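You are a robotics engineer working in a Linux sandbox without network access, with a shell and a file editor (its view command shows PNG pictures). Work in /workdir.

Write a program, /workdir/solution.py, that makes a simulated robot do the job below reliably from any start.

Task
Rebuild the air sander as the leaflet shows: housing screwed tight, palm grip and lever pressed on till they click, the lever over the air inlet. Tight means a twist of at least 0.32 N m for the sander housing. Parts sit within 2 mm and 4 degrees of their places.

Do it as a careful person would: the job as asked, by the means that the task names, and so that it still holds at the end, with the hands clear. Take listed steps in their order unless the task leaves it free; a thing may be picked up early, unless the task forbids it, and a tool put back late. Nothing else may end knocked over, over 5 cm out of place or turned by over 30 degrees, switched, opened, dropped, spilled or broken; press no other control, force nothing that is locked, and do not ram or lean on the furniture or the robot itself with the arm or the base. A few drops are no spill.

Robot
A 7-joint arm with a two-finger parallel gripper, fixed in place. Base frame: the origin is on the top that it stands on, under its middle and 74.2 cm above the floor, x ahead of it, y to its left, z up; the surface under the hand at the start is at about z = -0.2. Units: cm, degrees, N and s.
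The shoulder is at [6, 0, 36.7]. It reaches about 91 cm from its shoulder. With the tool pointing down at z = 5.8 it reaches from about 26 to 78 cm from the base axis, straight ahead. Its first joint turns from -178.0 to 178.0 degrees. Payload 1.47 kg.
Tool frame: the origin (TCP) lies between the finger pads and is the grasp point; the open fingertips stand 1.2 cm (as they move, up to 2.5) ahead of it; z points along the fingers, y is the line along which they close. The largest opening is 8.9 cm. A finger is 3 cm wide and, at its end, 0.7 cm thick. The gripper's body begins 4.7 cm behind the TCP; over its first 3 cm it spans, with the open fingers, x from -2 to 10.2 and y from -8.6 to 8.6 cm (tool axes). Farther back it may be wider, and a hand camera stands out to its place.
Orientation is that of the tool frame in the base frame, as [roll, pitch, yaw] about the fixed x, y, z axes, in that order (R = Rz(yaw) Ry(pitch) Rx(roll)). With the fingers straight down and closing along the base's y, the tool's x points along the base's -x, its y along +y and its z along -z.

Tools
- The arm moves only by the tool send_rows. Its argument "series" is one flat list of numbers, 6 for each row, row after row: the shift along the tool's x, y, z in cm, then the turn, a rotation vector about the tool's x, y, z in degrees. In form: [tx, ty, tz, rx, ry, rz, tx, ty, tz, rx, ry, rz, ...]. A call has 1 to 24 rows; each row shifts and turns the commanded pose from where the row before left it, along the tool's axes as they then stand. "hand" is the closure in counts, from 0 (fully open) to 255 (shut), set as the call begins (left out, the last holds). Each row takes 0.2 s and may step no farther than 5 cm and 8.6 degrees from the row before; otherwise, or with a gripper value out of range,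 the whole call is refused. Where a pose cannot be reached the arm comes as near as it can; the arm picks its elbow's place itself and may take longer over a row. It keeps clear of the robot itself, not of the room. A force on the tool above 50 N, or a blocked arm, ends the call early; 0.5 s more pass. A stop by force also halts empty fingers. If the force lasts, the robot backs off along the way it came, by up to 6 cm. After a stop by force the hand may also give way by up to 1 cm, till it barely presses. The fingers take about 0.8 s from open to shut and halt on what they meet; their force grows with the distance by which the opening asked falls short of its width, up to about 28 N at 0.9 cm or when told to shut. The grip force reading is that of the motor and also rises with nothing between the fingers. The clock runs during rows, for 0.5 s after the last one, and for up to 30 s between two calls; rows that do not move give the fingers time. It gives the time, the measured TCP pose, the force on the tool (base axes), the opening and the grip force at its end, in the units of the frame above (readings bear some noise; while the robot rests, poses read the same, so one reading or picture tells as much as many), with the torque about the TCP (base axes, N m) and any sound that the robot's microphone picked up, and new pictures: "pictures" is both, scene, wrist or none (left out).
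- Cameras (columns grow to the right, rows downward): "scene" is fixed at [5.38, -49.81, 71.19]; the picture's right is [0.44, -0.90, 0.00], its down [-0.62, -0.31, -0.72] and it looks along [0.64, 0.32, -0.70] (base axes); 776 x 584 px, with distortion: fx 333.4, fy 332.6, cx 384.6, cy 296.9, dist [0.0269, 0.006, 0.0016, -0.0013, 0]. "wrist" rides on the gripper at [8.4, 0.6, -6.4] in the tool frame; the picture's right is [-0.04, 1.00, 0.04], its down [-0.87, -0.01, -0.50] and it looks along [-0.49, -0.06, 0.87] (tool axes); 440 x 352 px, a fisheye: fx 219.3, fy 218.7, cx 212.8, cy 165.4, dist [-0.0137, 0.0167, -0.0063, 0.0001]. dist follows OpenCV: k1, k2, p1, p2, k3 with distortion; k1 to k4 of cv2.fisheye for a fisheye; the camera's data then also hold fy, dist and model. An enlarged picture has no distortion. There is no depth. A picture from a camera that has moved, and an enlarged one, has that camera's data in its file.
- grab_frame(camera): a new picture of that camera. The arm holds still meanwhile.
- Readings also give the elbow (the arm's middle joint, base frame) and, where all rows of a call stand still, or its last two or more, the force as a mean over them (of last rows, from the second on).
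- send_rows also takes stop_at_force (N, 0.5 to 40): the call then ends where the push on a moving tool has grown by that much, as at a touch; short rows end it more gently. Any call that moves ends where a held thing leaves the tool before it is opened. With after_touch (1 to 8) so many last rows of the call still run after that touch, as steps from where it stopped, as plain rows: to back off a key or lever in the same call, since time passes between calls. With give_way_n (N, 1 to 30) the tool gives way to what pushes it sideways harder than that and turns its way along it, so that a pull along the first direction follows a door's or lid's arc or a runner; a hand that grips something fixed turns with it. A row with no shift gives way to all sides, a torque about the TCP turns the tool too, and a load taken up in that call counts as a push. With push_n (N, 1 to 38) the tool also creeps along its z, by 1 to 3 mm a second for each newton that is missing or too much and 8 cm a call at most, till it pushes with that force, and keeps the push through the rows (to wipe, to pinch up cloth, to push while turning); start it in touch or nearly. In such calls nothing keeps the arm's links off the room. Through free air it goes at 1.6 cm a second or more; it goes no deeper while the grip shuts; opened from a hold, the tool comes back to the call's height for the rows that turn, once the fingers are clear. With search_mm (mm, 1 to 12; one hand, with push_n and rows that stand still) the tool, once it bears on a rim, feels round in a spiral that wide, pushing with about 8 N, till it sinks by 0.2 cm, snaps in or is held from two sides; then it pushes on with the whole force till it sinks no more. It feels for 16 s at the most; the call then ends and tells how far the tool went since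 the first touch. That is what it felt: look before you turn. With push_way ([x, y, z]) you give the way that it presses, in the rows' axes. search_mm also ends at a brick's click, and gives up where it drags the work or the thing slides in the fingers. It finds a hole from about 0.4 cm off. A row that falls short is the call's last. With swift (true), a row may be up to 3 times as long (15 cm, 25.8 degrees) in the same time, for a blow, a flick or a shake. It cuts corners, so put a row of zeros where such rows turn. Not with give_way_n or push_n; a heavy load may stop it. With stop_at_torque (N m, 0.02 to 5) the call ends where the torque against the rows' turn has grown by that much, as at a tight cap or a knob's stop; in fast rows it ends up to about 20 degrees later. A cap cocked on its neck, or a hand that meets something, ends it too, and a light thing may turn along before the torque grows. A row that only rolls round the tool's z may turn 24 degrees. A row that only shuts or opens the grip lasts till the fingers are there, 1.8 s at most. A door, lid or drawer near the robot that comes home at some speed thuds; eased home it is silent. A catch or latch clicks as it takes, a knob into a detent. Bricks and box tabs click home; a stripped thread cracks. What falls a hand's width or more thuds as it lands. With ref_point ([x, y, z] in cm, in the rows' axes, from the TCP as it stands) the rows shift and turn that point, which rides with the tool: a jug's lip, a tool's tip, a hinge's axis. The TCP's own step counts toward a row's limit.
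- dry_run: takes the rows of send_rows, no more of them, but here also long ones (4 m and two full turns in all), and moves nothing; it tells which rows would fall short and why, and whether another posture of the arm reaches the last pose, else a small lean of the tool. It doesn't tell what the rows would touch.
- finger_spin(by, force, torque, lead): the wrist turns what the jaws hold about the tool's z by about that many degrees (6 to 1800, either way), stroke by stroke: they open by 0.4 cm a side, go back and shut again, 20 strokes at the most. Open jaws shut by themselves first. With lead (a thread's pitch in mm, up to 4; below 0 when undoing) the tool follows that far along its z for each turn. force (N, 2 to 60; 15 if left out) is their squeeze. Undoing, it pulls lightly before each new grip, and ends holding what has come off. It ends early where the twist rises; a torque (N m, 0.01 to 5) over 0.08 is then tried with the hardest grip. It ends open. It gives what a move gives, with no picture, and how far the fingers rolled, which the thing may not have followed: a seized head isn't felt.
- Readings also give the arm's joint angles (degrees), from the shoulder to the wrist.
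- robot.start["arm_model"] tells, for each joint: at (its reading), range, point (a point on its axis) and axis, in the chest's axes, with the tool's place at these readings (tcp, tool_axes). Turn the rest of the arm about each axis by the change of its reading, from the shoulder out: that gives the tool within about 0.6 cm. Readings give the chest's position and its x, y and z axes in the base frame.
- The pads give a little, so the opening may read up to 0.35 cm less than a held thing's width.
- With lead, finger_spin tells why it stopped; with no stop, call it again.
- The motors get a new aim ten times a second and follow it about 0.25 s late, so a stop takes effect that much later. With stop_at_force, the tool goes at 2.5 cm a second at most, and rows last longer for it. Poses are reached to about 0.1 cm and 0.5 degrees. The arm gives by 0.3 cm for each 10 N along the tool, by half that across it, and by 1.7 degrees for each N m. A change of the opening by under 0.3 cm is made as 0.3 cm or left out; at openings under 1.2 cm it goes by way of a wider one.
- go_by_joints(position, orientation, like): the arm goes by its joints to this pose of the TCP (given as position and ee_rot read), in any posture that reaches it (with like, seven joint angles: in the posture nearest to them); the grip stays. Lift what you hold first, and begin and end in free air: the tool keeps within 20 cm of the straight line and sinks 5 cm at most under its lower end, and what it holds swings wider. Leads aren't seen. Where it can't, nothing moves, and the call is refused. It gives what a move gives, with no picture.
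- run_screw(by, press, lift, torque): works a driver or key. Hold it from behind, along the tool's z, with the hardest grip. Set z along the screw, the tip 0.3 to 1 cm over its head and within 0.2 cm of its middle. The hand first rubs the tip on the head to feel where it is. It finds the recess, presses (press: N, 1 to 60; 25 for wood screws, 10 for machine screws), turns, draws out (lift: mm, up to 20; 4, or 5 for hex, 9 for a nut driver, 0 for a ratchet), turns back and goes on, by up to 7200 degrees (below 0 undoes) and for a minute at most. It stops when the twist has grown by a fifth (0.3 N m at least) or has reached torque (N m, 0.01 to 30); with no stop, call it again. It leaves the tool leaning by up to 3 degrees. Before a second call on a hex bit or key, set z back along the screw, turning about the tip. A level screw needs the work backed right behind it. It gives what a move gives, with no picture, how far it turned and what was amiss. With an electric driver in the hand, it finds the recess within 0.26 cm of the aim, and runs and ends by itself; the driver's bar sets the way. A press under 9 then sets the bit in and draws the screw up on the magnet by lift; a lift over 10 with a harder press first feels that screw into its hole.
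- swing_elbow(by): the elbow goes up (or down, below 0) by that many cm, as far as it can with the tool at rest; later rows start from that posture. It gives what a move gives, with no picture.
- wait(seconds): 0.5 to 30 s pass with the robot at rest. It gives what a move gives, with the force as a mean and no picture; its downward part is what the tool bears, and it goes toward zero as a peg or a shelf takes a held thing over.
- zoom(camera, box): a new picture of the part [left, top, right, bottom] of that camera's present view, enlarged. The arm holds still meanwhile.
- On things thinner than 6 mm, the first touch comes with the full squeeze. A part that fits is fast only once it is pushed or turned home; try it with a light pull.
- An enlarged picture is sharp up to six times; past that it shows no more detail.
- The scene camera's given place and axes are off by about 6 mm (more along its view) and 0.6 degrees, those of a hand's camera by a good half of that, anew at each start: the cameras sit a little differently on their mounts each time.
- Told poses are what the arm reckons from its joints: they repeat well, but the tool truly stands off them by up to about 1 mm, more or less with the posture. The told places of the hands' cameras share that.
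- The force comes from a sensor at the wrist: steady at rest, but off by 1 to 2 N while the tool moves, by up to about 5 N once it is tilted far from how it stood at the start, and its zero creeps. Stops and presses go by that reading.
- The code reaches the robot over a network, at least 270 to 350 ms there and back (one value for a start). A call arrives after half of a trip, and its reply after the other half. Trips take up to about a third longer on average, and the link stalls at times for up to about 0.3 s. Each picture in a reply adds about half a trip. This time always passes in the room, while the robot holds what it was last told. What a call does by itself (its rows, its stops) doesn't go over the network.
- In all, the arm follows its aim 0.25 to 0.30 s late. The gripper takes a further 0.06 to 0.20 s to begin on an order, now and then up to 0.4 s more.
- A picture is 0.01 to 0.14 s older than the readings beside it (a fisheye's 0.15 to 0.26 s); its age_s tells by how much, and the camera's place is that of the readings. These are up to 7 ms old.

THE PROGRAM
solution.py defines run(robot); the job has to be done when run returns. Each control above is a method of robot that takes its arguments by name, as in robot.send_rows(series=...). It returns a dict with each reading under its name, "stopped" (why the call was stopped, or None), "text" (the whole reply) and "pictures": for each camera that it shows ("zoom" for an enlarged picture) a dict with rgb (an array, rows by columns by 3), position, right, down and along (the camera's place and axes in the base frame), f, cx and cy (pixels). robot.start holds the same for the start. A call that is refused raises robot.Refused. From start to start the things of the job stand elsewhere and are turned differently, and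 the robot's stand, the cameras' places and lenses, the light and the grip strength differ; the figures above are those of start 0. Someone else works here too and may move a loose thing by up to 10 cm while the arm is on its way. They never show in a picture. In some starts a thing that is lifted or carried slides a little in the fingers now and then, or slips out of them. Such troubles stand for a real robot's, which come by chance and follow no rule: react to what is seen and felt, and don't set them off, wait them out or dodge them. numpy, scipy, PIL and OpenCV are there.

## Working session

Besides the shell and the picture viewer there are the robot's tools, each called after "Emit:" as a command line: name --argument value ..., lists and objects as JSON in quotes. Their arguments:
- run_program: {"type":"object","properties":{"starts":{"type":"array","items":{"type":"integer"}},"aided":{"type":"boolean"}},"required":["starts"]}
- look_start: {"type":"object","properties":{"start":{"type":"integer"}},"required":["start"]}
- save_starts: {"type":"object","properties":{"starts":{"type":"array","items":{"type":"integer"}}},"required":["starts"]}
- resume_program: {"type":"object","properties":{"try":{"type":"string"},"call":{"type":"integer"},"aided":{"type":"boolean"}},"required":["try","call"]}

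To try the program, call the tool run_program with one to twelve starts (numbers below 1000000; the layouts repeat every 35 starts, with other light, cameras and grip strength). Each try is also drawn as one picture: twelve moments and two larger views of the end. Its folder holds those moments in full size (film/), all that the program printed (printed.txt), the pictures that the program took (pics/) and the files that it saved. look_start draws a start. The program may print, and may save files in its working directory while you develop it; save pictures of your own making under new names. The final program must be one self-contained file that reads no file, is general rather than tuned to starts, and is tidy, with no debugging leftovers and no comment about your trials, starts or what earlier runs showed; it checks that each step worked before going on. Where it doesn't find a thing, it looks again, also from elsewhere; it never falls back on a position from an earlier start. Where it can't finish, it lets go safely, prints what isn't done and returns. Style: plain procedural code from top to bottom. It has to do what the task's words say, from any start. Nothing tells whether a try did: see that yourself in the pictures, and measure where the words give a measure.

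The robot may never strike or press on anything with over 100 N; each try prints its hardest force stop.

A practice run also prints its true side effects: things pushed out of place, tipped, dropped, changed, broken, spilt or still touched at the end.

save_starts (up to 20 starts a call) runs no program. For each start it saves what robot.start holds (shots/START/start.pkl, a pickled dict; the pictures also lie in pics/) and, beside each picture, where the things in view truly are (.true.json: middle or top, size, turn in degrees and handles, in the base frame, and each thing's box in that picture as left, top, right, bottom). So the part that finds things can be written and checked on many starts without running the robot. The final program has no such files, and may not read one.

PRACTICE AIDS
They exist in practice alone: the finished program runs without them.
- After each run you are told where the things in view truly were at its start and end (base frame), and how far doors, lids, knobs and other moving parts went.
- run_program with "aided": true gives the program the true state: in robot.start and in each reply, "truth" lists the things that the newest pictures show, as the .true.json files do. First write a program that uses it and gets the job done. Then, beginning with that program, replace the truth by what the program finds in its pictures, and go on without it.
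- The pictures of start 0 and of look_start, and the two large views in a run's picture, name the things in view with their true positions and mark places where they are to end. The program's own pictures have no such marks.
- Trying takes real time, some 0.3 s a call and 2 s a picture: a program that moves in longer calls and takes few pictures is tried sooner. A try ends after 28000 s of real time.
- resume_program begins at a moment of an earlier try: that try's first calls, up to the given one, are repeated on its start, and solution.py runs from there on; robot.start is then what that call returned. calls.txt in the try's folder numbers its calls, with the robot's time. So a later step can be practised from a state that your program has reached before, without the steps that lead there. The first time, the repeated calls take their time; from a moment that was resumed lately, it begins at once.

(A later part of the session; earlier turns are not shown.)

```bash
cd /workdir && cat src/p5_handle.py src/dev.py src/x_slip.py
```

```text
# ---------------------------------------------------------------- picking up and putting down

def width_of(name):
    return 2 * PARTS[name].radius * world["scale"]


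def opening_for(width, spare=1.2):
    return min(width + spare, WIDEST)


def holding(width):
    return abs(arm["width"] - width) < max(0.2, 0.25 * width)


def dropped(name):
    """Whether the fingers have lost their part. It is then looked for from under the hand on."""
    if arm["width"] < 0.1 and arm["load"]:
        log("EV lost")  #D
        world["parts"][name] = shift(*on_table(arm["pose"][:3, 3]))
        world["fallen"].add(name)
        arm["load"] = []
    return not arm["load"]


def floor_for(name, pose):
    """How low the fingertips may come beside a part."""
    heights = carried(sized(pose), corners(name))[:, 2]
    return max(heights.min(), world["table"]) + min(0.15, 0.25 * np.ptp(heights) - 0.06)


def grasp_at(point, heading, tilt, roll, width, floor):
    """The tool pose with the low end of the pads at a point, or as near as a floor allows."""
    tip = fingertip(width)
    pose = shift(*point) @ pointing_down(heading, tilt, roll) @ shift(np.clip(tilt / 20, -1, 1), 0, 0.5 - tip)
    ends = [(x, y * (width / 2 + 1.3), tip) for x in (-1.5, 1.5) for y in (-1, 1)]
    return above(pose, max(0, floor - carried(pose, ends)[:, 2].min()))


def best_of(poses, costs, opening, skip):
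    """The index of the tool pose with the least cost and room to spare, or None. It varies after misses."""
    gaps = room_at(poses, opening, skip)
    costs = costs + np.random.default_rng(arm["misses"]).uniform(0, 20 * arm["misses"], len(costs))
    costs = np.where(gaps > 0.15, costs - 60 * np.minimum(gaps, 1.2), np.inf)
    return None if np.isinf(costs.min()) else costs.argmin()


def look_again(name, pose):
    """The pose of a part from where the hand hovers, or None if it is no longer there."""
    if name in world["fallen"] and lean(pose) > 0.01:
        return pose
    view = part_view(name, pose)
    if lean(pose) > 45 or name == "holder":
        shown = covered(view, carried(sized(pose), corners(name)[:24]))
        share = colours(view)[PARTS[name].colour][shown].sum() / max(shown.sum(), 1)
        log("again", name, share)  #D
        return pose if share > 0.6 else None
    found, now = measure(name, [view], variants(pose, (0, 10, -10), (0, 0.2)),
                         (0.2, 0.2, 0.003, 0.05, 0.05, 5), (12, 7, 4, 2))
    log("again", name, found, (now - pose)[:3, 3], lean(now))  #D
    if found < 0.55 or norm((now - pose)[:3, 3]) > 0.5:
        return None
    return shift(*(now - pose)[:2, 3], 0) @ pose


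def let_go(room=1.2):
    send(np.zeros((4, 6)), hand=counts(arm["width"] + room))
    arm["load"] = []


def lift_to(height):
    """Raises the TCP to a height. If what it holds sticks, it lets go of that and gives False."""
    rise(np.clip(height - arm["aim"][2, 3], 0, 1.2), 0.4)
    came = arm["force"][2] > -10 and rise(height - arm["aim"][2, 3], 0.5, stop_at_force=10)
    stuck = not came and arm["width"] > 0.1
    if stuck:
        log("EV stuck")  #D
        let_go()
    if not came:
        rise(height - arm["aim"][2, 3])
    return not stuck


def squared(name, pose):
    """A part's pose once the closing fingers have turned it square to themselves."""
    flat = abs(pose[2, 2]) > 0.7
    askew = wrap(direction(pose[:3, 0 if flat else 2]) - direction(arm["pose"][:3, 1]), 90)
    return about_middle(name, pose, spin("z", -askew)) if PARTS[name].length or not flat else pose


def pick_up(name, pose, grasp, opening):
    """Grips a part and lifts it. Gives its pose in the tool's frame, or None."""
    arm["misses"] += 1
    set_opening(opening)
    if not travel(above(grasp, HOVER)):
        log("EV noway")  #D
        return None
    now = look_again(name, pose)
    if now is None:
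        log("EV gone")  #D
        return None
    way = (now - pose + grasp - arm["pose"])[:3, 3]
    slide(way * [1, 1, 0.2])
    if not rise(0.8 * way[2], 0.4, stop_at_force=4):
        rise(0.15)
    reached = arm["pose"][2, 3] - grasp[2, 3] < 1.3
    if reached:
        send(np.zeros((4, 6)), hand=255)
    if not reached or arm["width"] < 0.1:
        log("EV nogrip")  #D
        world["fallen"].add(name)
        rise(grasp[2, 3] + HOVER - arm["aim"][2, 3])
        return None
    held = inv(arm["pose"]) @ squared(name, now)
    arm["load"] = [np.c_[carried(sized(held), corners(name)), np.full(len(corners(name)), 0.3)]]
    world["blocks"].pop(name, None)
    lift_to(grasp[2, 3] + HOVER)
    if dropped(name):
        return None
    arm["misses"] = 0
    return held


def free_places(name, stance):
    """Poses on the table for a part that rests as in stance, the handiest first."""
    middle, stance = middle_of(name, stance) * [1, 1, 0], grounded(name, stance)
    inland = ndimage.distance_transform_edt(hull_of(lumps(world["bare"])[0])) * ROOM_CELL > 10
    spots = world["floor"][::3, ::3][(inland & (abs(reach(world["floor"]) - 46) < 22))[::3, ::3]]
    turns = np.repeat([np.arange(-180, 180, 22.5)], len(spots), 0).ravel()
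    poses = np.tile([spin("z", turn) @ shift(*-middle) @ stance for turn in turns[:16]], (len(spots), 1, 1))
    poses[:, :2, 3] += np.repeat(spots[:, :2], 16, 0)
    points = (sized(poses) @ np.c_[corners(name), np.ones(len(corners(name)))].T)[:, :3].swapaxes(1, 2)
    cost = 0.2 * norm(points.mean(1) - middle, axis=1) + 0.005 * abs(turns)
    cost += (abs(reach(points) - 46) - 19).clip(0).max(1)
    gaps = distance_to_things(points * [1, 1, 0], [name]).min(1)
    cost += (3.5 - gaps).clip(0)
    cost += (14 - distance_to_things(points.mean(1) + [0, 0, 15], [name])).clip(0)
    cost[gaps < 1] = np.inf
    return poses[np.argsort(cost)[:320]]


def set_down(name, held, places, later=()):
    """Puts the held part at the first of some places with room for that, and for a later grasp."""
    opening, tools = opening_for(arm["width"]), places @ inv(held)
    tools = above(tools, max(0, 0.01 - hand_height(tools[0], opening)))
    gaps = np.minimum(room_at(tools, opening), clearance(postures(above(tools, HOVER)), opening, load=arm["load"]))
    for grasps in later:
        gaps = np.minimum(gaps, np.max([room_at(places @ grasp, opening) for grasp in grasps], 0))
    for tool in tools[np.argsort(-np.minimum(gaps, 1.5), kind="stable")[:4]]:
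        if dropped(name) or travel(above(tool, HOVER)):
            break
    if not dropped(name):
        way = lowest(name, arm["pose"] @ held) - world["table"] + 0.25
        rise(-min(way, hand_height(arm["pose"], opening) + 0.1), 0.25, stop_at_force=3)
    if not dropped(name):
        remember(name, grounded(name, arm["pose"] @ held))
        let_go()
    slide(HOVER * (np.array([0, 0, 0.5]) - arm["aim"][:3, 2]), 1.5)


def pinches(name, pose):
    """Where a part can be pinched as it lies: a point, the width, the hand's headings and an extra depth."""
    length, radius, height = PARTS[name][:3]
    middle, axis = [0, 0, height / 2], pose[:3, 2]
    across = pose[:3, 1] if length else np.cross(axis, [0, 0, 1])
    ways = [([SOCKET * (name == "lever"), 0, height / 2], 2 * radius, across, 0),
            (middle, 2 * length, pose[:3, 0], 0), (middle, height, axis, 0)]
    if name == "holder":
        ways += [([along, 0, height / 2], 2 * radius, across, 0) for along in (-4.2, 4.2)]
    if name == "housing":
        # End to end, the fingertips stay short of the stud.
        ways = [([0, 0, 2.1], 2 * radius, across, 0.6), ([0, 0, 3.25], 6.5, axis, -1.7)]
    return [(carried(sized(pose), point), width * world["scale"],
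             direction(closing) + np.arange(90, 450, 180 if norm(closing) > 0.1 else 15), depth)
            for point, width, closing, depth in ways if 0 < width < 7.5 and abs(closing[2]) < 0.72]


def loose_grasps(name, pose):
    """Kinds of grasp for moving a part as it lies, the surest first.

    Each has an opening, the blocks that the fingers may come down on, tool poses and their costs.
    """
    heights, floor = carried(sized(pose), corners(name))[:, 2], floor_for(name, pose)
    for level in (heights.min() + 0.3, min(heights.max() - 0.3, heights.min() + 1)):
        low = [other for other, group in world["blocks"].items() if all(block[-1] < level for block in group)]
        for (point, width, headings, depth), spare in product(pinches(name, pose), (2.6, 1.2, 0.5)):
            opening, rolls = opening_for(width, spare), (0, 15, -15, 30, -30) if depth > 0 else [0]
            skews = [0] + [skew for skew in (15, -15, 30, -30) if len(headings) == 2
                           and width + 0.05 * abs(skew) < (opening - 0.3) * np.cos(np.radians(skew))]
            ways = np.array([(heading + skew, tilt, roll, abs(tilt) + 2 * abs(skew) + 2 * abs(roll))
                             for heading, skew, tilt, roll in product(headings, skews, TILTS, rolls)])
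            grasps = [grasp_at(point, *way[:3], width, floor) for way in ways] @ shift(0, 0, depth)
            yield opening, [name, *low], grasps, ways[:, 3] + 0.05 * abs(wrap(ways[:, 0] - bearing(point)))


def move_part(name, pose, places, later=()):
    """Lifts a part as it lies and puts it down elsewhere. False if there is no way to grip it."""
    for opening, skip, grasps, costs in loose_grasps(name, pose):
        costs += 70 * (room_at(above(places[0], 0.1) @ inv(pose) @ grasps, opening, [name]) < 0.15)
        best = best_of(grasps, costs, opening, skip)
        if best is not None:
            log("move", name, "cost", costs[best], "opening", opening)  #D
            held = pick_up(name, pose, grasps[best], opening)
            if held is not None:
                set_down(name, held, places, later)
            return True
    log("EV nograsp")  #D
    return False


def tipping_grasps(name, pose):
    """Slanted grasps for tipping a part onto its underside, and its pose after each.

    One that is upside down is turned just so far that it falls the right way.
    """
    point, width, headings, _ = pinches(name, pose)[0]
    back, tilts = {"housing": (0.3, (50, -35)), "vane": (0.75, (64,))}.get(name, (0, (64,)))
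    grasps, ends = [], []
    for heading in headings[::1 + len(headings) // 12]:
        ahead = spin("z", heading)
        angle = np.degrees(np.arctan2(-pose[:3, 2] @ ahead[:3, 0], pose[2, 2]))
        angle %= 360 if name in (*ONE_WAY_UP, "housing") else 180
        for tilt in tilts if angle < 200 else ():
            grasps.append(grasp_at(point - carried(ahead, [back, 0, 0.5]), heading + 180 * (tilt < 0), tilt, 0,
                                   width, floor_for(name, pose)))
            ends.append(about_middle(name, pose, ahead @ spin("y", min(angle, 120)) @ inv(ahead)))
    return np.array(grasps), ends, opening_for(width, 1.8)


def tip_up(name, pose):
    """Turns a part the right way up, or first lays it where the hand has room for that."""
    grasps, ends, opening = tipping_grasps(name, pose)
    best = best_of(grasps, 50 * (grasps[:, 2, 0] < 0), opening, [name])
    if best is None:
        return move_part(name, pose, free_places(name, pose), [inv(pose) @ grasps])
    log("EV tip")  #D
    held = pick_up(name, pose, grasps[best], opening)
    if held is not None:
        later = [inv(on_shaft(0)) @ working_grasps(name, on_shaft(0))[:2]] if name == "housing" else []
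        set_down(name, held, free_places(name, ends[best]), later)
    return True


def working_grasps(name, pose):
    """The upright grasps with which a part can be put in its place."""
    turns = {"lever": (0, 180), "vane": (0,), "housing": (180, 0, 155, -155, 25, -25)}
    height = SEATS[name].hold * world["scale"] + fingertip(width_of(name))
    return np.array([shift(*key_point(name, pose) + [0, 0, height]) @ pointing_down(heading_of(pose) + turn)
                     @ shift(-1.05 * (name == "vane"), 0, 0) for turn in turns.get(name, range(0, 360, 15))])


def plan_transfer(name, poses, homes):
    """The best part pose, grasp and home among the given ones, or None if none is in reach."""
    width, skip = opening_for(width_of(name)), [name]
    if name == "vane":
        poses, skip = [*poses, *(poses @ spin("z", 180))], [name, "holder", "vanes"]
    wanted = bearing(world["foot"]) + 90 * (name == "housing")
    options = [(pose, grasp) for pose in poses for grasp in working_grasps(name, pose)]
    ends = [min(homes, key=lambda home: abs(wrap(heading_of(home @ inv(pose) @ grasp) - wanted)))
            for pose, grasp in options]
    tools = [end @ inv(levelled(pose)) @ grasp for end, (pose, grasp) in zip(ends, options)]
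    grasps = np.array(options)[:, 1]
    costs = 0.2 * abs(wrap(heading_of(grasps) - bearing(grasps[:, :3, 3])))
    costs += 100 * (name == "housing") * abs(np.sin(np.radians(heading_of(grasps) - heading_of(poses[0]))))
    costs[room_at(tools, width, WORK) < 0.15] = np.inf
    best = best_of(grasps, costs, width, skip)
    return None if best is None else (*options[best], ends[best], tools[best])


def levelled(pose):
    return shift(*pose[:3, 3]) @ spin("z", heading_of(pose))




# ---- dev harness
import pickle as _pk, time as _tm, traceback as _tb
_L=[]; _N=[0]
np.set_printoptions(suppress=True,linewidth=200,precision=3)
def _f(a):
    if isinstance(a,(float,np.floating)): return f'{a:.3f}'
    return str(a)
def log(*a):
    with open('log.txt','a') as f: print(*[_f(x) for x in a],file=f)
_SK=('time_s','position','ee_rot','ft_force','torque','width','finger_force','joint angles','elbow','chest position','chest axes','mean force',"joints allow a turn about the tool's z of")
class _Spy:
    def __init__(s,r): s.r=r; s.start=r.start; s.Refused=r.Refused
    def __getattr__(s,n):
        def call(**k):
            _N[0]+=1
            try: r=getattr(s.r,n)(**k)
            except s.r.Refused as e: log(f'#{_N[0]} REFUSED',n,k,e); raise
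            if r.get('pictures'):
                for c,p in r['pictures'].items():
                    p['i']=len(_L); p=dict(p); p['jpg']=cv2.imencode('.png',p.pop('rgb'))[1]
                    p.update(truth=r.get('truth'),pose=arm.get('pose'),width=arm.get('width'),tag=arm.get('tag',''),call=_N[0],mount=world.get('mount'),scale=world.get('scale'),table=world.get('table'),foot=world.get('foot')); _L.append(p); arm['truth']=r.get('truth')
                log(f'#{_N[0]} pic {len(_L)-1}',n,arm.get('tag',''))
            elif 'position' in r:
                ex=' | '.join(l for l in r['text'].split('\n') if l.split(':')[0] not in _SK).replace("stops so far: 1, the hardest at 50 N","").replace("the force on the tool changed by as much as was asked; the commanded pose now lies on the row's line, as far along as the tool got",'TOUCH')
                log(f"#{_N[0]} {r['time_s']}",n[:4],r['position'],'F',r['ft_force'],'Tz',r['torque'][2],'w',r['width'],np.round(r['joint angles']).astype(int) if n[0]=='g' else {a:b for a,b in k.items() if a not in('series','seconds')} or '',ex)
            return r
        return call
_TN={'lower plate':'lower end plate','upper plate':'upper end plate','rotor':'slotted rotor','cylinder':'motor cylinder','vane':'rotor vane','holder':'vane holder','housing':'sander housing','lever':'throttle lever'}
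def _fit(views,name,guess,best):
    import sys
    for v in views: _L[v['i']].setdefault('fits',[]).append((name,sys._getframe(2).f_code.co_name,guess,*best))
def _rough(views,name,rough):
    _L[views[-1]['i']]['rough']=(name,rough,[v['i'] for v in views],{k:__import__('copy').deepcopy(world[k]) for k in('blocks','fallen','parts')})
def _err(name,pose):
    T=[t for t in arm.get('truth') or [] if t['name']==_TN.get(name,name)]
    if not T: return ''
    m=middle_of(name,pose); t=min(T,key=lambda t:norm(m-t['centre']))
    if name=='housing': m=carried(sized(pose),[1.62,0,3.78])
    return f"TRUE err {np.round(10*(m-t['centre']),1)} yaw {wrap(heading_of(pose)-t['yaw'],{'rotor':72,'vane':180,'holder':180}.get(name,360)):.0f} tilt {t['tilt']}"
def _final():
    arm['tag']='final'; close_view(on_shaft(8)[:3,3],9)
_run=run
def run(robot):
    try: _run(_Spy(robot))
    except BaseException: log(_tb.format_exc()); raise
    finally:
        log('cpu',_tm.process_time()); _pk.dump((_L,{k:v for k,v in world.items() if k!='room'},{k:v for k,v in arm.items() if k in('model','chest','shoulder','camera','white')}),open('log.pkl','wb'))
# ---- practice only: lets parts go at random moments, to exercise the recovery
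_travel=travel; _R={}; _cnt={}
_PROB={'vane':.45,'holder':.15,'housing':.15}
def travel(goal,skip=()):
    import sys
    fr=sys._getframe(1); name=fr.f_locals.get('name')
    if not arm['load'] or name is None: return _travel(goal,skip)
    rng=_R.setdefault('r',np.random.default_rng(int(abs(world['foot'][0]*1e4))))
    if _cnt.get(name,0)>=(3 if name=='vane' else 1) or rng.random()>_PROB.get(name,.3): return _travel(goal,skip)
    _cnt[name]=_cnt.get(name,0)+1; u=rng.random(); a=arm['aim']; d=(goal-a)[:3,3]; op=counts(arm['width']+1.2)
    if u<.25: send(np.zeros((4,6)),hand=op); mode='start'
    elif u<.45:
        if not _travel(goal,skip): return False
        send(np.zeros((4,6)),hand=op); mode='end'
    else:
        mid=shift(*(-d*[1,1,0]*rng.uniform(.3,.8)))@goal
        if not _travel(mid,skip): return False
        slide(d*[1,1,0]/max(norm(d[:2]),.1)*4,1.0,hand=op); mode='mid'
    send(np.zeros((4,6)),hand=255); log('EV DROP-'+mode)
    return False
```

```bash
cd /workdir && cat src/p2_cam.py src/p3_room.py
```

```text
# ---------------------------------------------------------------- pictures

def as_view(picture):
    """A picture with the told pose of its camera. The whites of wide pictures hint at the colour cast."""
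    told, rgb = shift(*picture["position"]), picture["rgb"].astype("f")
    told[:3, :3] = np.transpose([picture["right"], picture["down"], picture["along"]])
    if picture.get("model") == "fisheye":
        arm["white"] = np.median(rgb[rgb.min(2) >= np.percentile(rgb.min(2), 92)], 0) + 1
    soft = cv2.GaussianBlur(rgb * np.sqrt(arm["white"][1] / arm["white"]), (0, 0), 0.8)
    return dict(picture, told=told, soft=soft, grain=np.median(abs(np.diff(soft, axis=0))) + 0.1)


def eye(view):
    return view["told"] @ world["mount"]


def pixels(view, points):
    """Where points that are given in the camera's frame show in its picture."""
    flat, depth = points[..., :2], points[..., 2:]
    if view.get("model") == "fisheye":
        aside = norm(flat, axis=-1, keepdims=True) + 1e-9
        angle = np.arctan2(aside, depth)
        bent = angle * np.polyval([*view["dist"][::-1], 1], np.minimum(angle, 1.3) ** 2)
        return flat / aside * bent * [view["f"], view["fy"]] + [view["cx"], view["cy"]]
    return flat / np.maximum(depth, 1e-3) * view["f"] + [view["cx"], view["cy"]]


def sample(view, points, image=None):
    """The picture's colours at a grid of points in the base frame; 0 outside of it."""
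    at = pixels(view, carried(inv(eye(view)), points)).astype("f")
    return cv2.remap(view["soft"] if image is None else image, at, None, cv2.INTER_LINEAR)


def whole_view():
    settle()
    return as_view(arm["robot"].grab_frame(camera="wrist")["pictures"]["wrist"])


def close_view(point, radius):
    """An enlarged picture of what lies within a radius of a point."""
    settle()
    lens = arm["lens"]
    size = np.array(lens["rgb"].shape[1::-1])
    seen = carried(inv(arm["pose"] @ arm["camera"] @ world["mount"]), point)
    half = np.clip(lens["f"] * np.arctan2(radius, norm(seen)), 30, size.min() / 2)
    middle = np.clip(pixels(lens, seen), half, size - half)
    box = np.r_[middle - half, middle + half].tolist()
    return as_view(arm["robot"].zoom(camera="wrist", box=box)["pictures"]["zoom"])


def look_down_on(point, distance, apart=0):
    """Brings the camera steeply over a point, at least so far from where it is.

    The camera's told pose is truest while the forearm is not rolled far.
    """
    set_opening(WIDEST)
    camera = pointing_down(0, 18) @ shift(*-arm["camera"][:3, 3])
    ways = np.array([(slant, turn) for slant in range(-48, 37, 12)
                     for turn in (0, 45, -45, 90, -90, 135, -135, 165, -165)])
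    poses = np.array([shift(*point) @ spin("z", bearing(point)) @ spin("y", slant) @ spin("z", turn)
                      @ shift(0, 0, distance) @ camera for slant, turn in ways])
    joints = postures(poses)
    usable = norm(((poses - arm["pose"]) @ arm["camera"])[:, :3, 3], axis=1) >= apart
    usable &= clearance(joints, arm["width"]) > 1.5
    costs = abs(ways + [1, 0]) @ [1, 0.03] + 0.4 * (abs(joints[:, 4]) - 30).clip(0)
    return any(travel(pose) for pose in poses[usable][costs[usable].argsort()[:3]])


def table_grid(middle, half, cell):
    """Level points around a point, with rows along y and columns along x."""
    steps = np.arange(-round(half / cell), round(half / cell) + 1) * cell
    x, y = np.meshgrid(steps, steps)
    return np.dstack([x, y, 0 * x]) + middle


def ramp(value, low, high):
    return np.clip((value - low) / (high - low), 0, 1).astype("f")


def tones(rgb):
    """Redness, blueness and brightness, as logarithms."""
    red, green, blue = np.moveaxis(np.log(rgb + 10.0), -1, 0)
    return red - green, blue - green, green


def colours(view):
    """How well each pixel matches each colour class, judged against the table's green."""
    if "colours" not in view:
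        red, blue, light = tones(view["soft"])
        green = (red < -0.1) & (blue < 0) & (red + blue < -0.25)
        if green.mean() > 0.1:
            world["green"] = [np.median(tone[green]) for tone in (red, blue, light)]
        r, b, level = world["green"]
        like = (red * r + blue * b) / (r * r + b * b)
        unlike = abs(red * b - blue * r) / (r * r + b * b)
        table = ramp(like, 0.4, 0.7) * ramp(unlike / np.maximum(like, 1), 0.6, 0.35)
        warm = ramp(red - blue, 0.22, 0.44) * ramp(red, -0.15, -0.03)
        cold = ramp(blue - red, 0.28, 0.5) * ramp(blue, 0, 0.15)
        plain = (1 - table) * (1 - warm) * (1 - cold)
        dark = ramp(light - level, -0.5, -0.75)
        view["colours"] = dict(
            table=table, warm=warm, blue=cold, black=plain * dark, grey=plain * (1 - dark),
            red=ramp(red, 0.05, 0.3) * ramp(blue, -0.45, -0.25), orange=warm * ramp(red, 0.3, 0.45),
            brown=ramp(red, 0.35, 0.5), any=1 - table)
    return view["colours"]


def lumps(mask):
    """The connected pieces of a mask, the largest first."""
    labels, _ = ndimage.label(mask)
    return [labels == i + 1 for i in np.argsort(-np.bincount(labels.ravel())[1:])[:40]]


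def hull_of(mask, corners=None):
    """The filled convex hull of a mask, or of some corners in a mask of that shape."""
    corners = np.argwhere(mask)[:, ::-1] if corners is None else corners
    hull = cv2.convexHull(corners.round().astype(np.int32))
    return cv2.fillConvexPoly(np.zeros(mask.shape[:2], np.uint8), hull, 1) > 0


def covered(view, points):
    """The pixels that the hull of some points covers."""
    return hull_of(view["rgb"], pixels(view, carried(inv(eye(view)), points)))


def outside(shapes, pose, points, camera):
    """How far level points lie outside of some posed shapes, as they show from a camera's place.

    A shape is a ring (inner, outer), a box (left, right, near, far) or the corners of a solid.
    """
    ways = carried(spin("z", heading_of(pose) + 7.5), circle(1, 0, count=24)[:, :3]).T
    away, gaps = norm(points, axis=-1), []
    for shape in shapes:
        if len(shape) == 2:
            gaps.append(np.maximum(shape[0] - away, away - shape[1]))
            continue
        solid = carried(pose, shape if len(shape) > 4 else [(x, y, 0) for x in shape[:2] for y in shape[2:]])
        shadow = camera + (solid - camera) * camera[2] / (camera[2] - solid[:, 2:])
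        gaps.append((points @ ways - (shadow @ ways).max(0)).max(-1))
    return np.min(gaps, 0)


def mean_over(image, kernel):
    return cv2.filter2D(image, -1, kernel / kernel.sum(), borderType=cv2.BORDER_CONSTANT)


def best_match(views, grid, colour, shapes, headings, allowed=1, ground=0):
    """The score and the pose of the place on a grid where a coloured shape stands out best.

    Around it there has to be table, or other ground that is known.
    """
    cell = grid[0, 1, 0] - grid[0, 0, 0]
    around = table_grid(0, 1.2 * max(np.abs(shape).max() for shape in shapes) + 1.6, cell / world["scale"])
    seen = [((eye(view)[:3, 3] - grid.mean((0, 1))) / world["scale"],
             sample(view, grid, colours(view)[colour]), sample(view, grid, 1 - colours(view)[colour]),
             np.maximum(sample(view, grid, colours(view)["table"]), ground)) for view in views]

    def matched(heading):
        score = allowed
        for camera, match, other, table in seen:
            away = outside(shapes, spin("z", heading), around, camera)
            score = score * mean_over(match, ramp(away, cell / 2, -cell / 2))
            score *= mean_over(other, abs(away - 0.35) < 0.25) ** 2
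            score *= ramp(mean_over(table, abs(away - 1.2) < 0.3), -0.15, 0.7)
        return abs(score.max()) ** (1 / len(views)), heading, score.argmax()

    best = max(map(matched, headings))
    if len(headings) > 1:
        best = max(map(matched, best[1] + np.arange(-4.5, 5, 1.5)))
    return best[0], shift(*grid.reshape(-1, 3)[best[2]]) @ spin("z", best[1])


# ---------------------------------------------------------------- fitting shapes to pictures

def circle(radius, height, contrast=(0, 0, 0), arc=(0, 360), count=48):
    """An outline: rows of point, tangent and the colour step to look for (zeros: any)."""
    angle = np.radians(np.linspace(*arc, 2 * count + 1)[1::2])
    x, y, zero = np.cos(angle), np.sin(angle), 0 * angle
    return np.c_[radius * x, radius * y, zero + height, -y, x, zero, np.tile(contrast, (count, 1))]


def line(start, end, contrast=(0, 0, 0), count=8):
    """A straight outline; the colour step is from its right side to its left."""
    points = np.linspace(start, end, count + 2)[1:-1]
    return np.c_[points, np.tile([*np.subtract(end, start), *contrast], (count, 1))]


def strip(profile, half_width, contrast):
    """The outlines around a strip that follows a profile of x and z."""
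    rim = [(x, -half_width, z) for x, z in profile] + [(x, half_width, z) for x, z in profile[::-1]]
    return [line(a, b, contrast, 12) for a, b in zip(rim, rim[1:] + rim[:1])]


def find_edges(view, outline, pose, span):
    """Looks across an outline, posed in the camera's frame, for the nearest strong edges."""
    at = pixels(view, carried(pose, outline[:, :3]))
    along = pixels(view, carried(pose, outline[:, :3] + 1e-3 * outline[:, 3:6])) - at
    along /= norm(along, axis=1, keepdims=True) + 1e-12
    normal, steps = along[:, ::-1] * [-1, 1], np.arange(-span - 1, span + 1.01, 0.5)
    across = at[:, None] + normal[:, None] * steps[:, None]
    band = np.mean([cv2.remap(view["soft"], (across + aside * along[:, None]).astype("f"), None,
                              cv2.INTER_CUBIC, borderMode=cv2.BORDER_REPLICATE)
                    for aside in (-4, -2, 0, 2, 4)], 0)
    change, contrast = band[:, :-2] - band[:, 2:], outline[:, None, 6:]
    size = norm(contrast, axis=2)
    slope = np.where(size > 0, (change * contrast).sum(2) / (size + 1e-9), 0.7 * norm(change, axis=2))
    peaks = slope * (slope == ndimage.maximum_filter1d(slope, 3))
    best = np.argmax(peaks[:, 1:-1] * np.exp(-0.5 * (steps[2:-2] / span) ** 2), 1)
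    before, peak, after = (slope[np.arange(len(at)), best + i] for i in range(3))
    nudge = np.clip(0.5 * (before - after) / np.minimum(before - 2 * peak + after, -1e-6), -1, 1)
    inside = ((at > 3) & (at < np.array(view["rgb"].shape[1::-1]) - 4)).all(1)
    weight = inside * ramp(peak / view["grain"], 2.2, 5) * (peak >= np.maximum(before, after))
    return at + (steps[best + 2] + 0.5 * nudge)[:, None] * normal, normal, weight


def fit_edges(views, outlines, posed, x, spans, spread):
    """Adjusts x till the outlines, at posed(x, view) in each camera's frame, lie on edges.

    Gives x and, for each point of the outlines, whether an edge was found there.
    """
    first = x = np.array(x, float)

    def gaps(x):
        return np.concatenate([
            ((pixels(view, carried(posed(x, view), outline[:, :3])) - at) * normal).sum(1)
            for view, outline, (at, normal, _) in zip(views, outlines, edges)])

    for span in spans:
        edges = [find_edges(view, outline, posed(x, view), span)
                 for view, outline in zip(views, outlines)]
        seen = np.concatenate([found[2] for found in edges])
        gap = gaps(x)
        rates = np.transpose([(gaps(x + 0.01 * way) - gap) / 0.01 for way in np.diag(spread)])
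        step = np.zeros(len(x))
        for tolerance in np.geomspace(span, max(0.5, span / 5), 6):
            trusted = rates.T * seen / (1 + ((gap + rates @ step) / tolerance) ** 2) / EDGE_DOUBT ** 2
            step = np.linalg.solve(trusted @ rates + np.eye(len(x)), (first - x) / spread - trusted @ gap)
        x = x + step * spread
    return x, (seen > 0.2) & (abs(gaps(x)) < 1.5)


# ---------------------------------------------------------------- the fixture and the room

def spot_fixture(view, around):
    """The place of a yellow ring on a blue plate with bare table around it, or None."""
    grid = table_grid([*around[:2], world["table"] + 0.7], 48, 0.2)
    away = norm(table_grid(0, 10, 0.2), axis=-1)
    blue, warm, table = (sample(view, grid, colours(view)[name]) for name in ("blue", "warm", "table"))
    score = mean_over(1 - table, away < 6) * ramp(mean_over(blue, abs(away - 5) < 1), 0, 0.4)
    score *= mean_over(1 - blue, away < 3.6) * ramp(mean_over(warm, abs(away - 3.4) < 0.6), 0, 0.2)
    score *= ramp(mean_over(table, away > 9), 0.2, 0.6) * (abs(reach(grid) - 52) < 26)
    log("fixture", grid.reshape(-1, 3)[score.argmax()], score.max())  #D
    return grid.reshape(-1, 3)[score.argmax()] - [0, 0, 0.7] if score.max() > 0.4 else None


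def find_fixture(scene):
    """Looks first where the room's camera is aimed, then to both sides of that."""
    aim = scene["position"] - scene["along"] * scene["position"][2] / scene["along"][2]
    for side in (0, 40, -40, 80, -80, 20, -20):
        way = spin("z", np.clip(bearing(aim) + side, -80, 80))
        place = carried(shift(*arm["shoulder"][:2], 0) @ way, [52, 0, 0])
        for _ in range(2):
            seen = place is not None and look_down_on(place, SURVEY_DISTANCE)
            place = spot_fixture(whole_view(), place) if seen else None
        if place is not None:
            return place
    return None


def survey(middle):
    """Wide and enlarged pictures from above a point and from a ring around it."""
    ring = carried(shift(*middle) @ spin("z", bearing(middle) - 30), circle(29, 0, count=6)[:, :3])
    wide, close = [], []
    for point in [*ring, middle]:
        if look_down_on(point, SURVEY_DISTANCE) or look_down_on(point, SURVEY_DISTANCE + 10):
            wide.append(whole_view())
            close.append((close_view(point, 21), point, 22))
    return wide, close


def fixture_outline(view, foot):
    """The edges of the shaft's tip, the flange and the yellow pad that a view can show."""
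    sight = foot - eye(view)[:3, 3]
    far, aside = direction(sight), norm(sight[:2])
    half = 180 - np.degrees(np.arccos(min(1, 2.4 / aside)))
    bright, yellow = (0.33, 0.33, 0.33), (0.5, 0.5, -1)
    edges = [circle(2.36, 3.94, bright, (far - half, far + half)), circle(0.464, 8.59, count=36),
             circle(3.54, 0.69, yellow, (far + 100, far + 260) if aside > 3 else (0, 360))]
    if aside > 3:
        edges.append(circle(2.35, 3.38, bright, (far + half + 10, far + 350 - half), 30))
    return np.vstack(edges)


def measure_fixture(guess):
    """Finds the fixture's place and scale, and how the camera truly sits on the hand."""
    over = shift(*-arm["camera"][:2, 3], 0)
    steep, slanted = [], []
    for turn, height, offset in ((0, 26, over), (-120, 15.5, over), (-120, 14.5, None), (0, 14.5, None),
                                 (0, 15.5, over), (120, 24, over), (120, 15.5, over), (120, 14.5, None)):
        pose = above(shift(*guess), height) @ pointing_down(bearing(guess) + turn)
        if travel(pose if offset is None else pose @ offset):
            view = close_view(guess + [0, 0, 4], 4.2)
            (slanted if offset is None else steep).append(view)
    if len(steep) < 3 or not slanted:
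        return False
    return fit_fixture(steep, slanted, guess)


def mounted(x):
    """The camera's true pose against its told one, for a shift across the tool and a turn."""
    return moved(np.r_[[x[0], x[1], 0] @ arm["camera"][:3, :3], x[2:5]])


def spot_pad(view, guess):
    """The pixels of the yellow pad's rim, in a view from above."""
    grid, radii = table_grid(guess + [0, 0, 0.7], 6, 0.06), np.arange(3.1, 4.3, 0.06)
    warm, away = sample(view, grid, colours(view)["warm"]), norm(table_grid(0, 4.4, 0.06), axis=-1)
    scores = np.array([mean_over(warm, abs(away - radius + 0.1) < 0.1)
                       - mean_over(warm, abs(away - radius - 0.1) < 0.1) for radius in radii])
    size, row, column = np.unravel_index(scores.argmax(), scores.shape)
    return pixels(view, carried(inv(eye(view)), circle(radii[size], 0)[:, :3] + grid[row, column]))


def fit_fixture(steep, slanted, guess):
    """Fits the camera's mount and the fixture's place and scale: first to the pad, then to all edges."""
    def posed(x, view):
        return inv(view["told"] @ mounted(x)) @ shift(*x[5:8]) @ np.diag([x[8], x[8], x[8], 1])

    def gaps(x):
        return np.ravel([pixels(view, carried(posed(x, view), circle(3.54, 0.69)[:, :3])) - rim
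                         for view, rim in zip(steep, rims)])

    rims, views = [spot_pad(view, guess) for view in steep], steep + slanted
    first, spread = np.r_[np.zeros(5), guess, 1.05], np.r_[[0.3] * 5, 2, 2, 1, 0.05]
    x = least_squares(lambda x: np.r_[gaps(x) / 10, (x - first) / spread], first, x_scale="jac").x
    log("coarse", x, abs(gaps(x)).mean())  #D
    x, found = fit_edges(views, [fixture_outline(view, x[5:8]) for view in views], posed, x,
                         (14, 10, 7, 5, 3, 2, 2), spread)
    log("fine", x, found.mean())  #D
    if found.mean() > 0.6:
        world.update(mount=mounted(x), foot=x[5:8], table=x[7], scale=x[8])
    return found.mean() > 0.6


def on_shaft(height, heading=0.0):
    """The pose on the shaft's axis at a nominal height over the table."""
    return above(shift(*world["foot"]), height * world["scale"]) @ spin("z", heading)


def touch_shaft():
    """Ties the heights in the pictures to the fingertips, by a light touch on the shaft's tip."""
    tip = above(on_shaft(SHAFT_TOP), fingertip(0)) @ pointing_down(bearing(world["foot"]))
    set_opening(0)
    if not travel(above(tip, 2), WORK):
        return False
    touched = not rise(-3.5, 0.2, stop_at_force=3)
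    settle()
    error = arm["pose"][2, 3] - tip[2, 3]
    log("touch", error, arm["force"])  #D
    rise(4)
    set_opening(WIDEST)
    world["mount"] = shift(*-error * arm["camera"][2, :3]) @ world["mount"]
    world["foot"][2] = world["table"] = world["table"] + error
    return touched


def map_room(views):
    """Maps the bulky things: space is free where some picture shows the table through it."""
    floor = table_grid(world["foot"], 66, ROOM_CELL)
    levels = np.arange(0, ROOM_HEIGHT + 15, ROOM_CELL)[:, None, None]
    cells = np.vstack([floor + [0, 0, level] for level in levels.ravel()])
    free = np.any([sample(view, cells, cv2.erode(colours(view)["table"], None)) > 0.5
                   for view in views], 0).reshape(-1, *floor.shape[:2]) | (levels > ROOM_HEIGHT)
    away = (floor - world["foot"])[..., :2]
    taken = hull_of(lumps(free[0])[0]) & ~free[0] & (reach(floor) > 27) & (norm(away, axis=-1) > 9)
    taken &= distance_to_blocks(floor) > 2.5
    solid = levels < np.zeros(taken.shape)
    for rank, lump in enumerate(lumps(ndimage.binary_opening(taken))):
        thing = ndimage.binary_dilation(hull_of(lump), iterations=4) & ~free
        if rank == 0:
            # The largest is the leaflet, which leans back from its front edge.
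            ways = circle(1, 0, count=360)[:, :2]
            front = (away[lump] @ ways.T).min(0)
            solid |= thing & (levels < 2.2 * (away @ ways[front.argmax()] - front.max() + 0.5))
        elif thing[:round(12 / ROOM_CELL)].all(0).any():
            solid |= thing
    world["room"] = (ndimage.distance_transform_edt(~solid.T) - 0.3) * ROOM_CELL
    world.update(floor=floor, bare=free[0])


def block_at(pose, length, width, rounding, top):
    """A block of some nominal size around a pose."""
    return (*pose[:2, 3], heading_of(pose), *world["scale"] * np.array([length, width, rounding]),
            on_shaft(top)[2, 3])


def block_work(radius, top):
    """Lets the shaft, and a post of that nominal size, count as blocks."""
    world["blocks"]["work"] = [block_at(on_shaft(0), 0, 0, radius, top)]
    world["blocks"]["shaft"] = [block_at(on_shaft(0), 0, 0, 0.5, SHAFT_TOP)]


def block_plate(view):
    """Lets the fixture's plate and what stands on it count as blocks."""
    _, pose = best_match([view], table_grid(world["foot"] + [0, 0, 0.5], 11, 0.2), "any",
                         [(-6.4, 6.4, -4.4, 4.4)], range(0, 180, 3))
    plate = on_shaft(0, heading_of(pose))
    world["blocks"].update(
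        plate=[block_at(plate, 6.45, 4.45, 0, 0.55), block_at(plate, 0, 0, 3.55, 0.7)],
        clamps=[block_at(plate, 5.65, 0.92, 0, 2.1), block_at(plate, 0, 0, 3.1, 2.2)],
        bolts=[block_at(sized(plate) @ shift(x, y, 0), 0, 0, 0.45, 0.9)
               for x in (-5.4, 5.4) for y in (-3.35, 3.35)])
```

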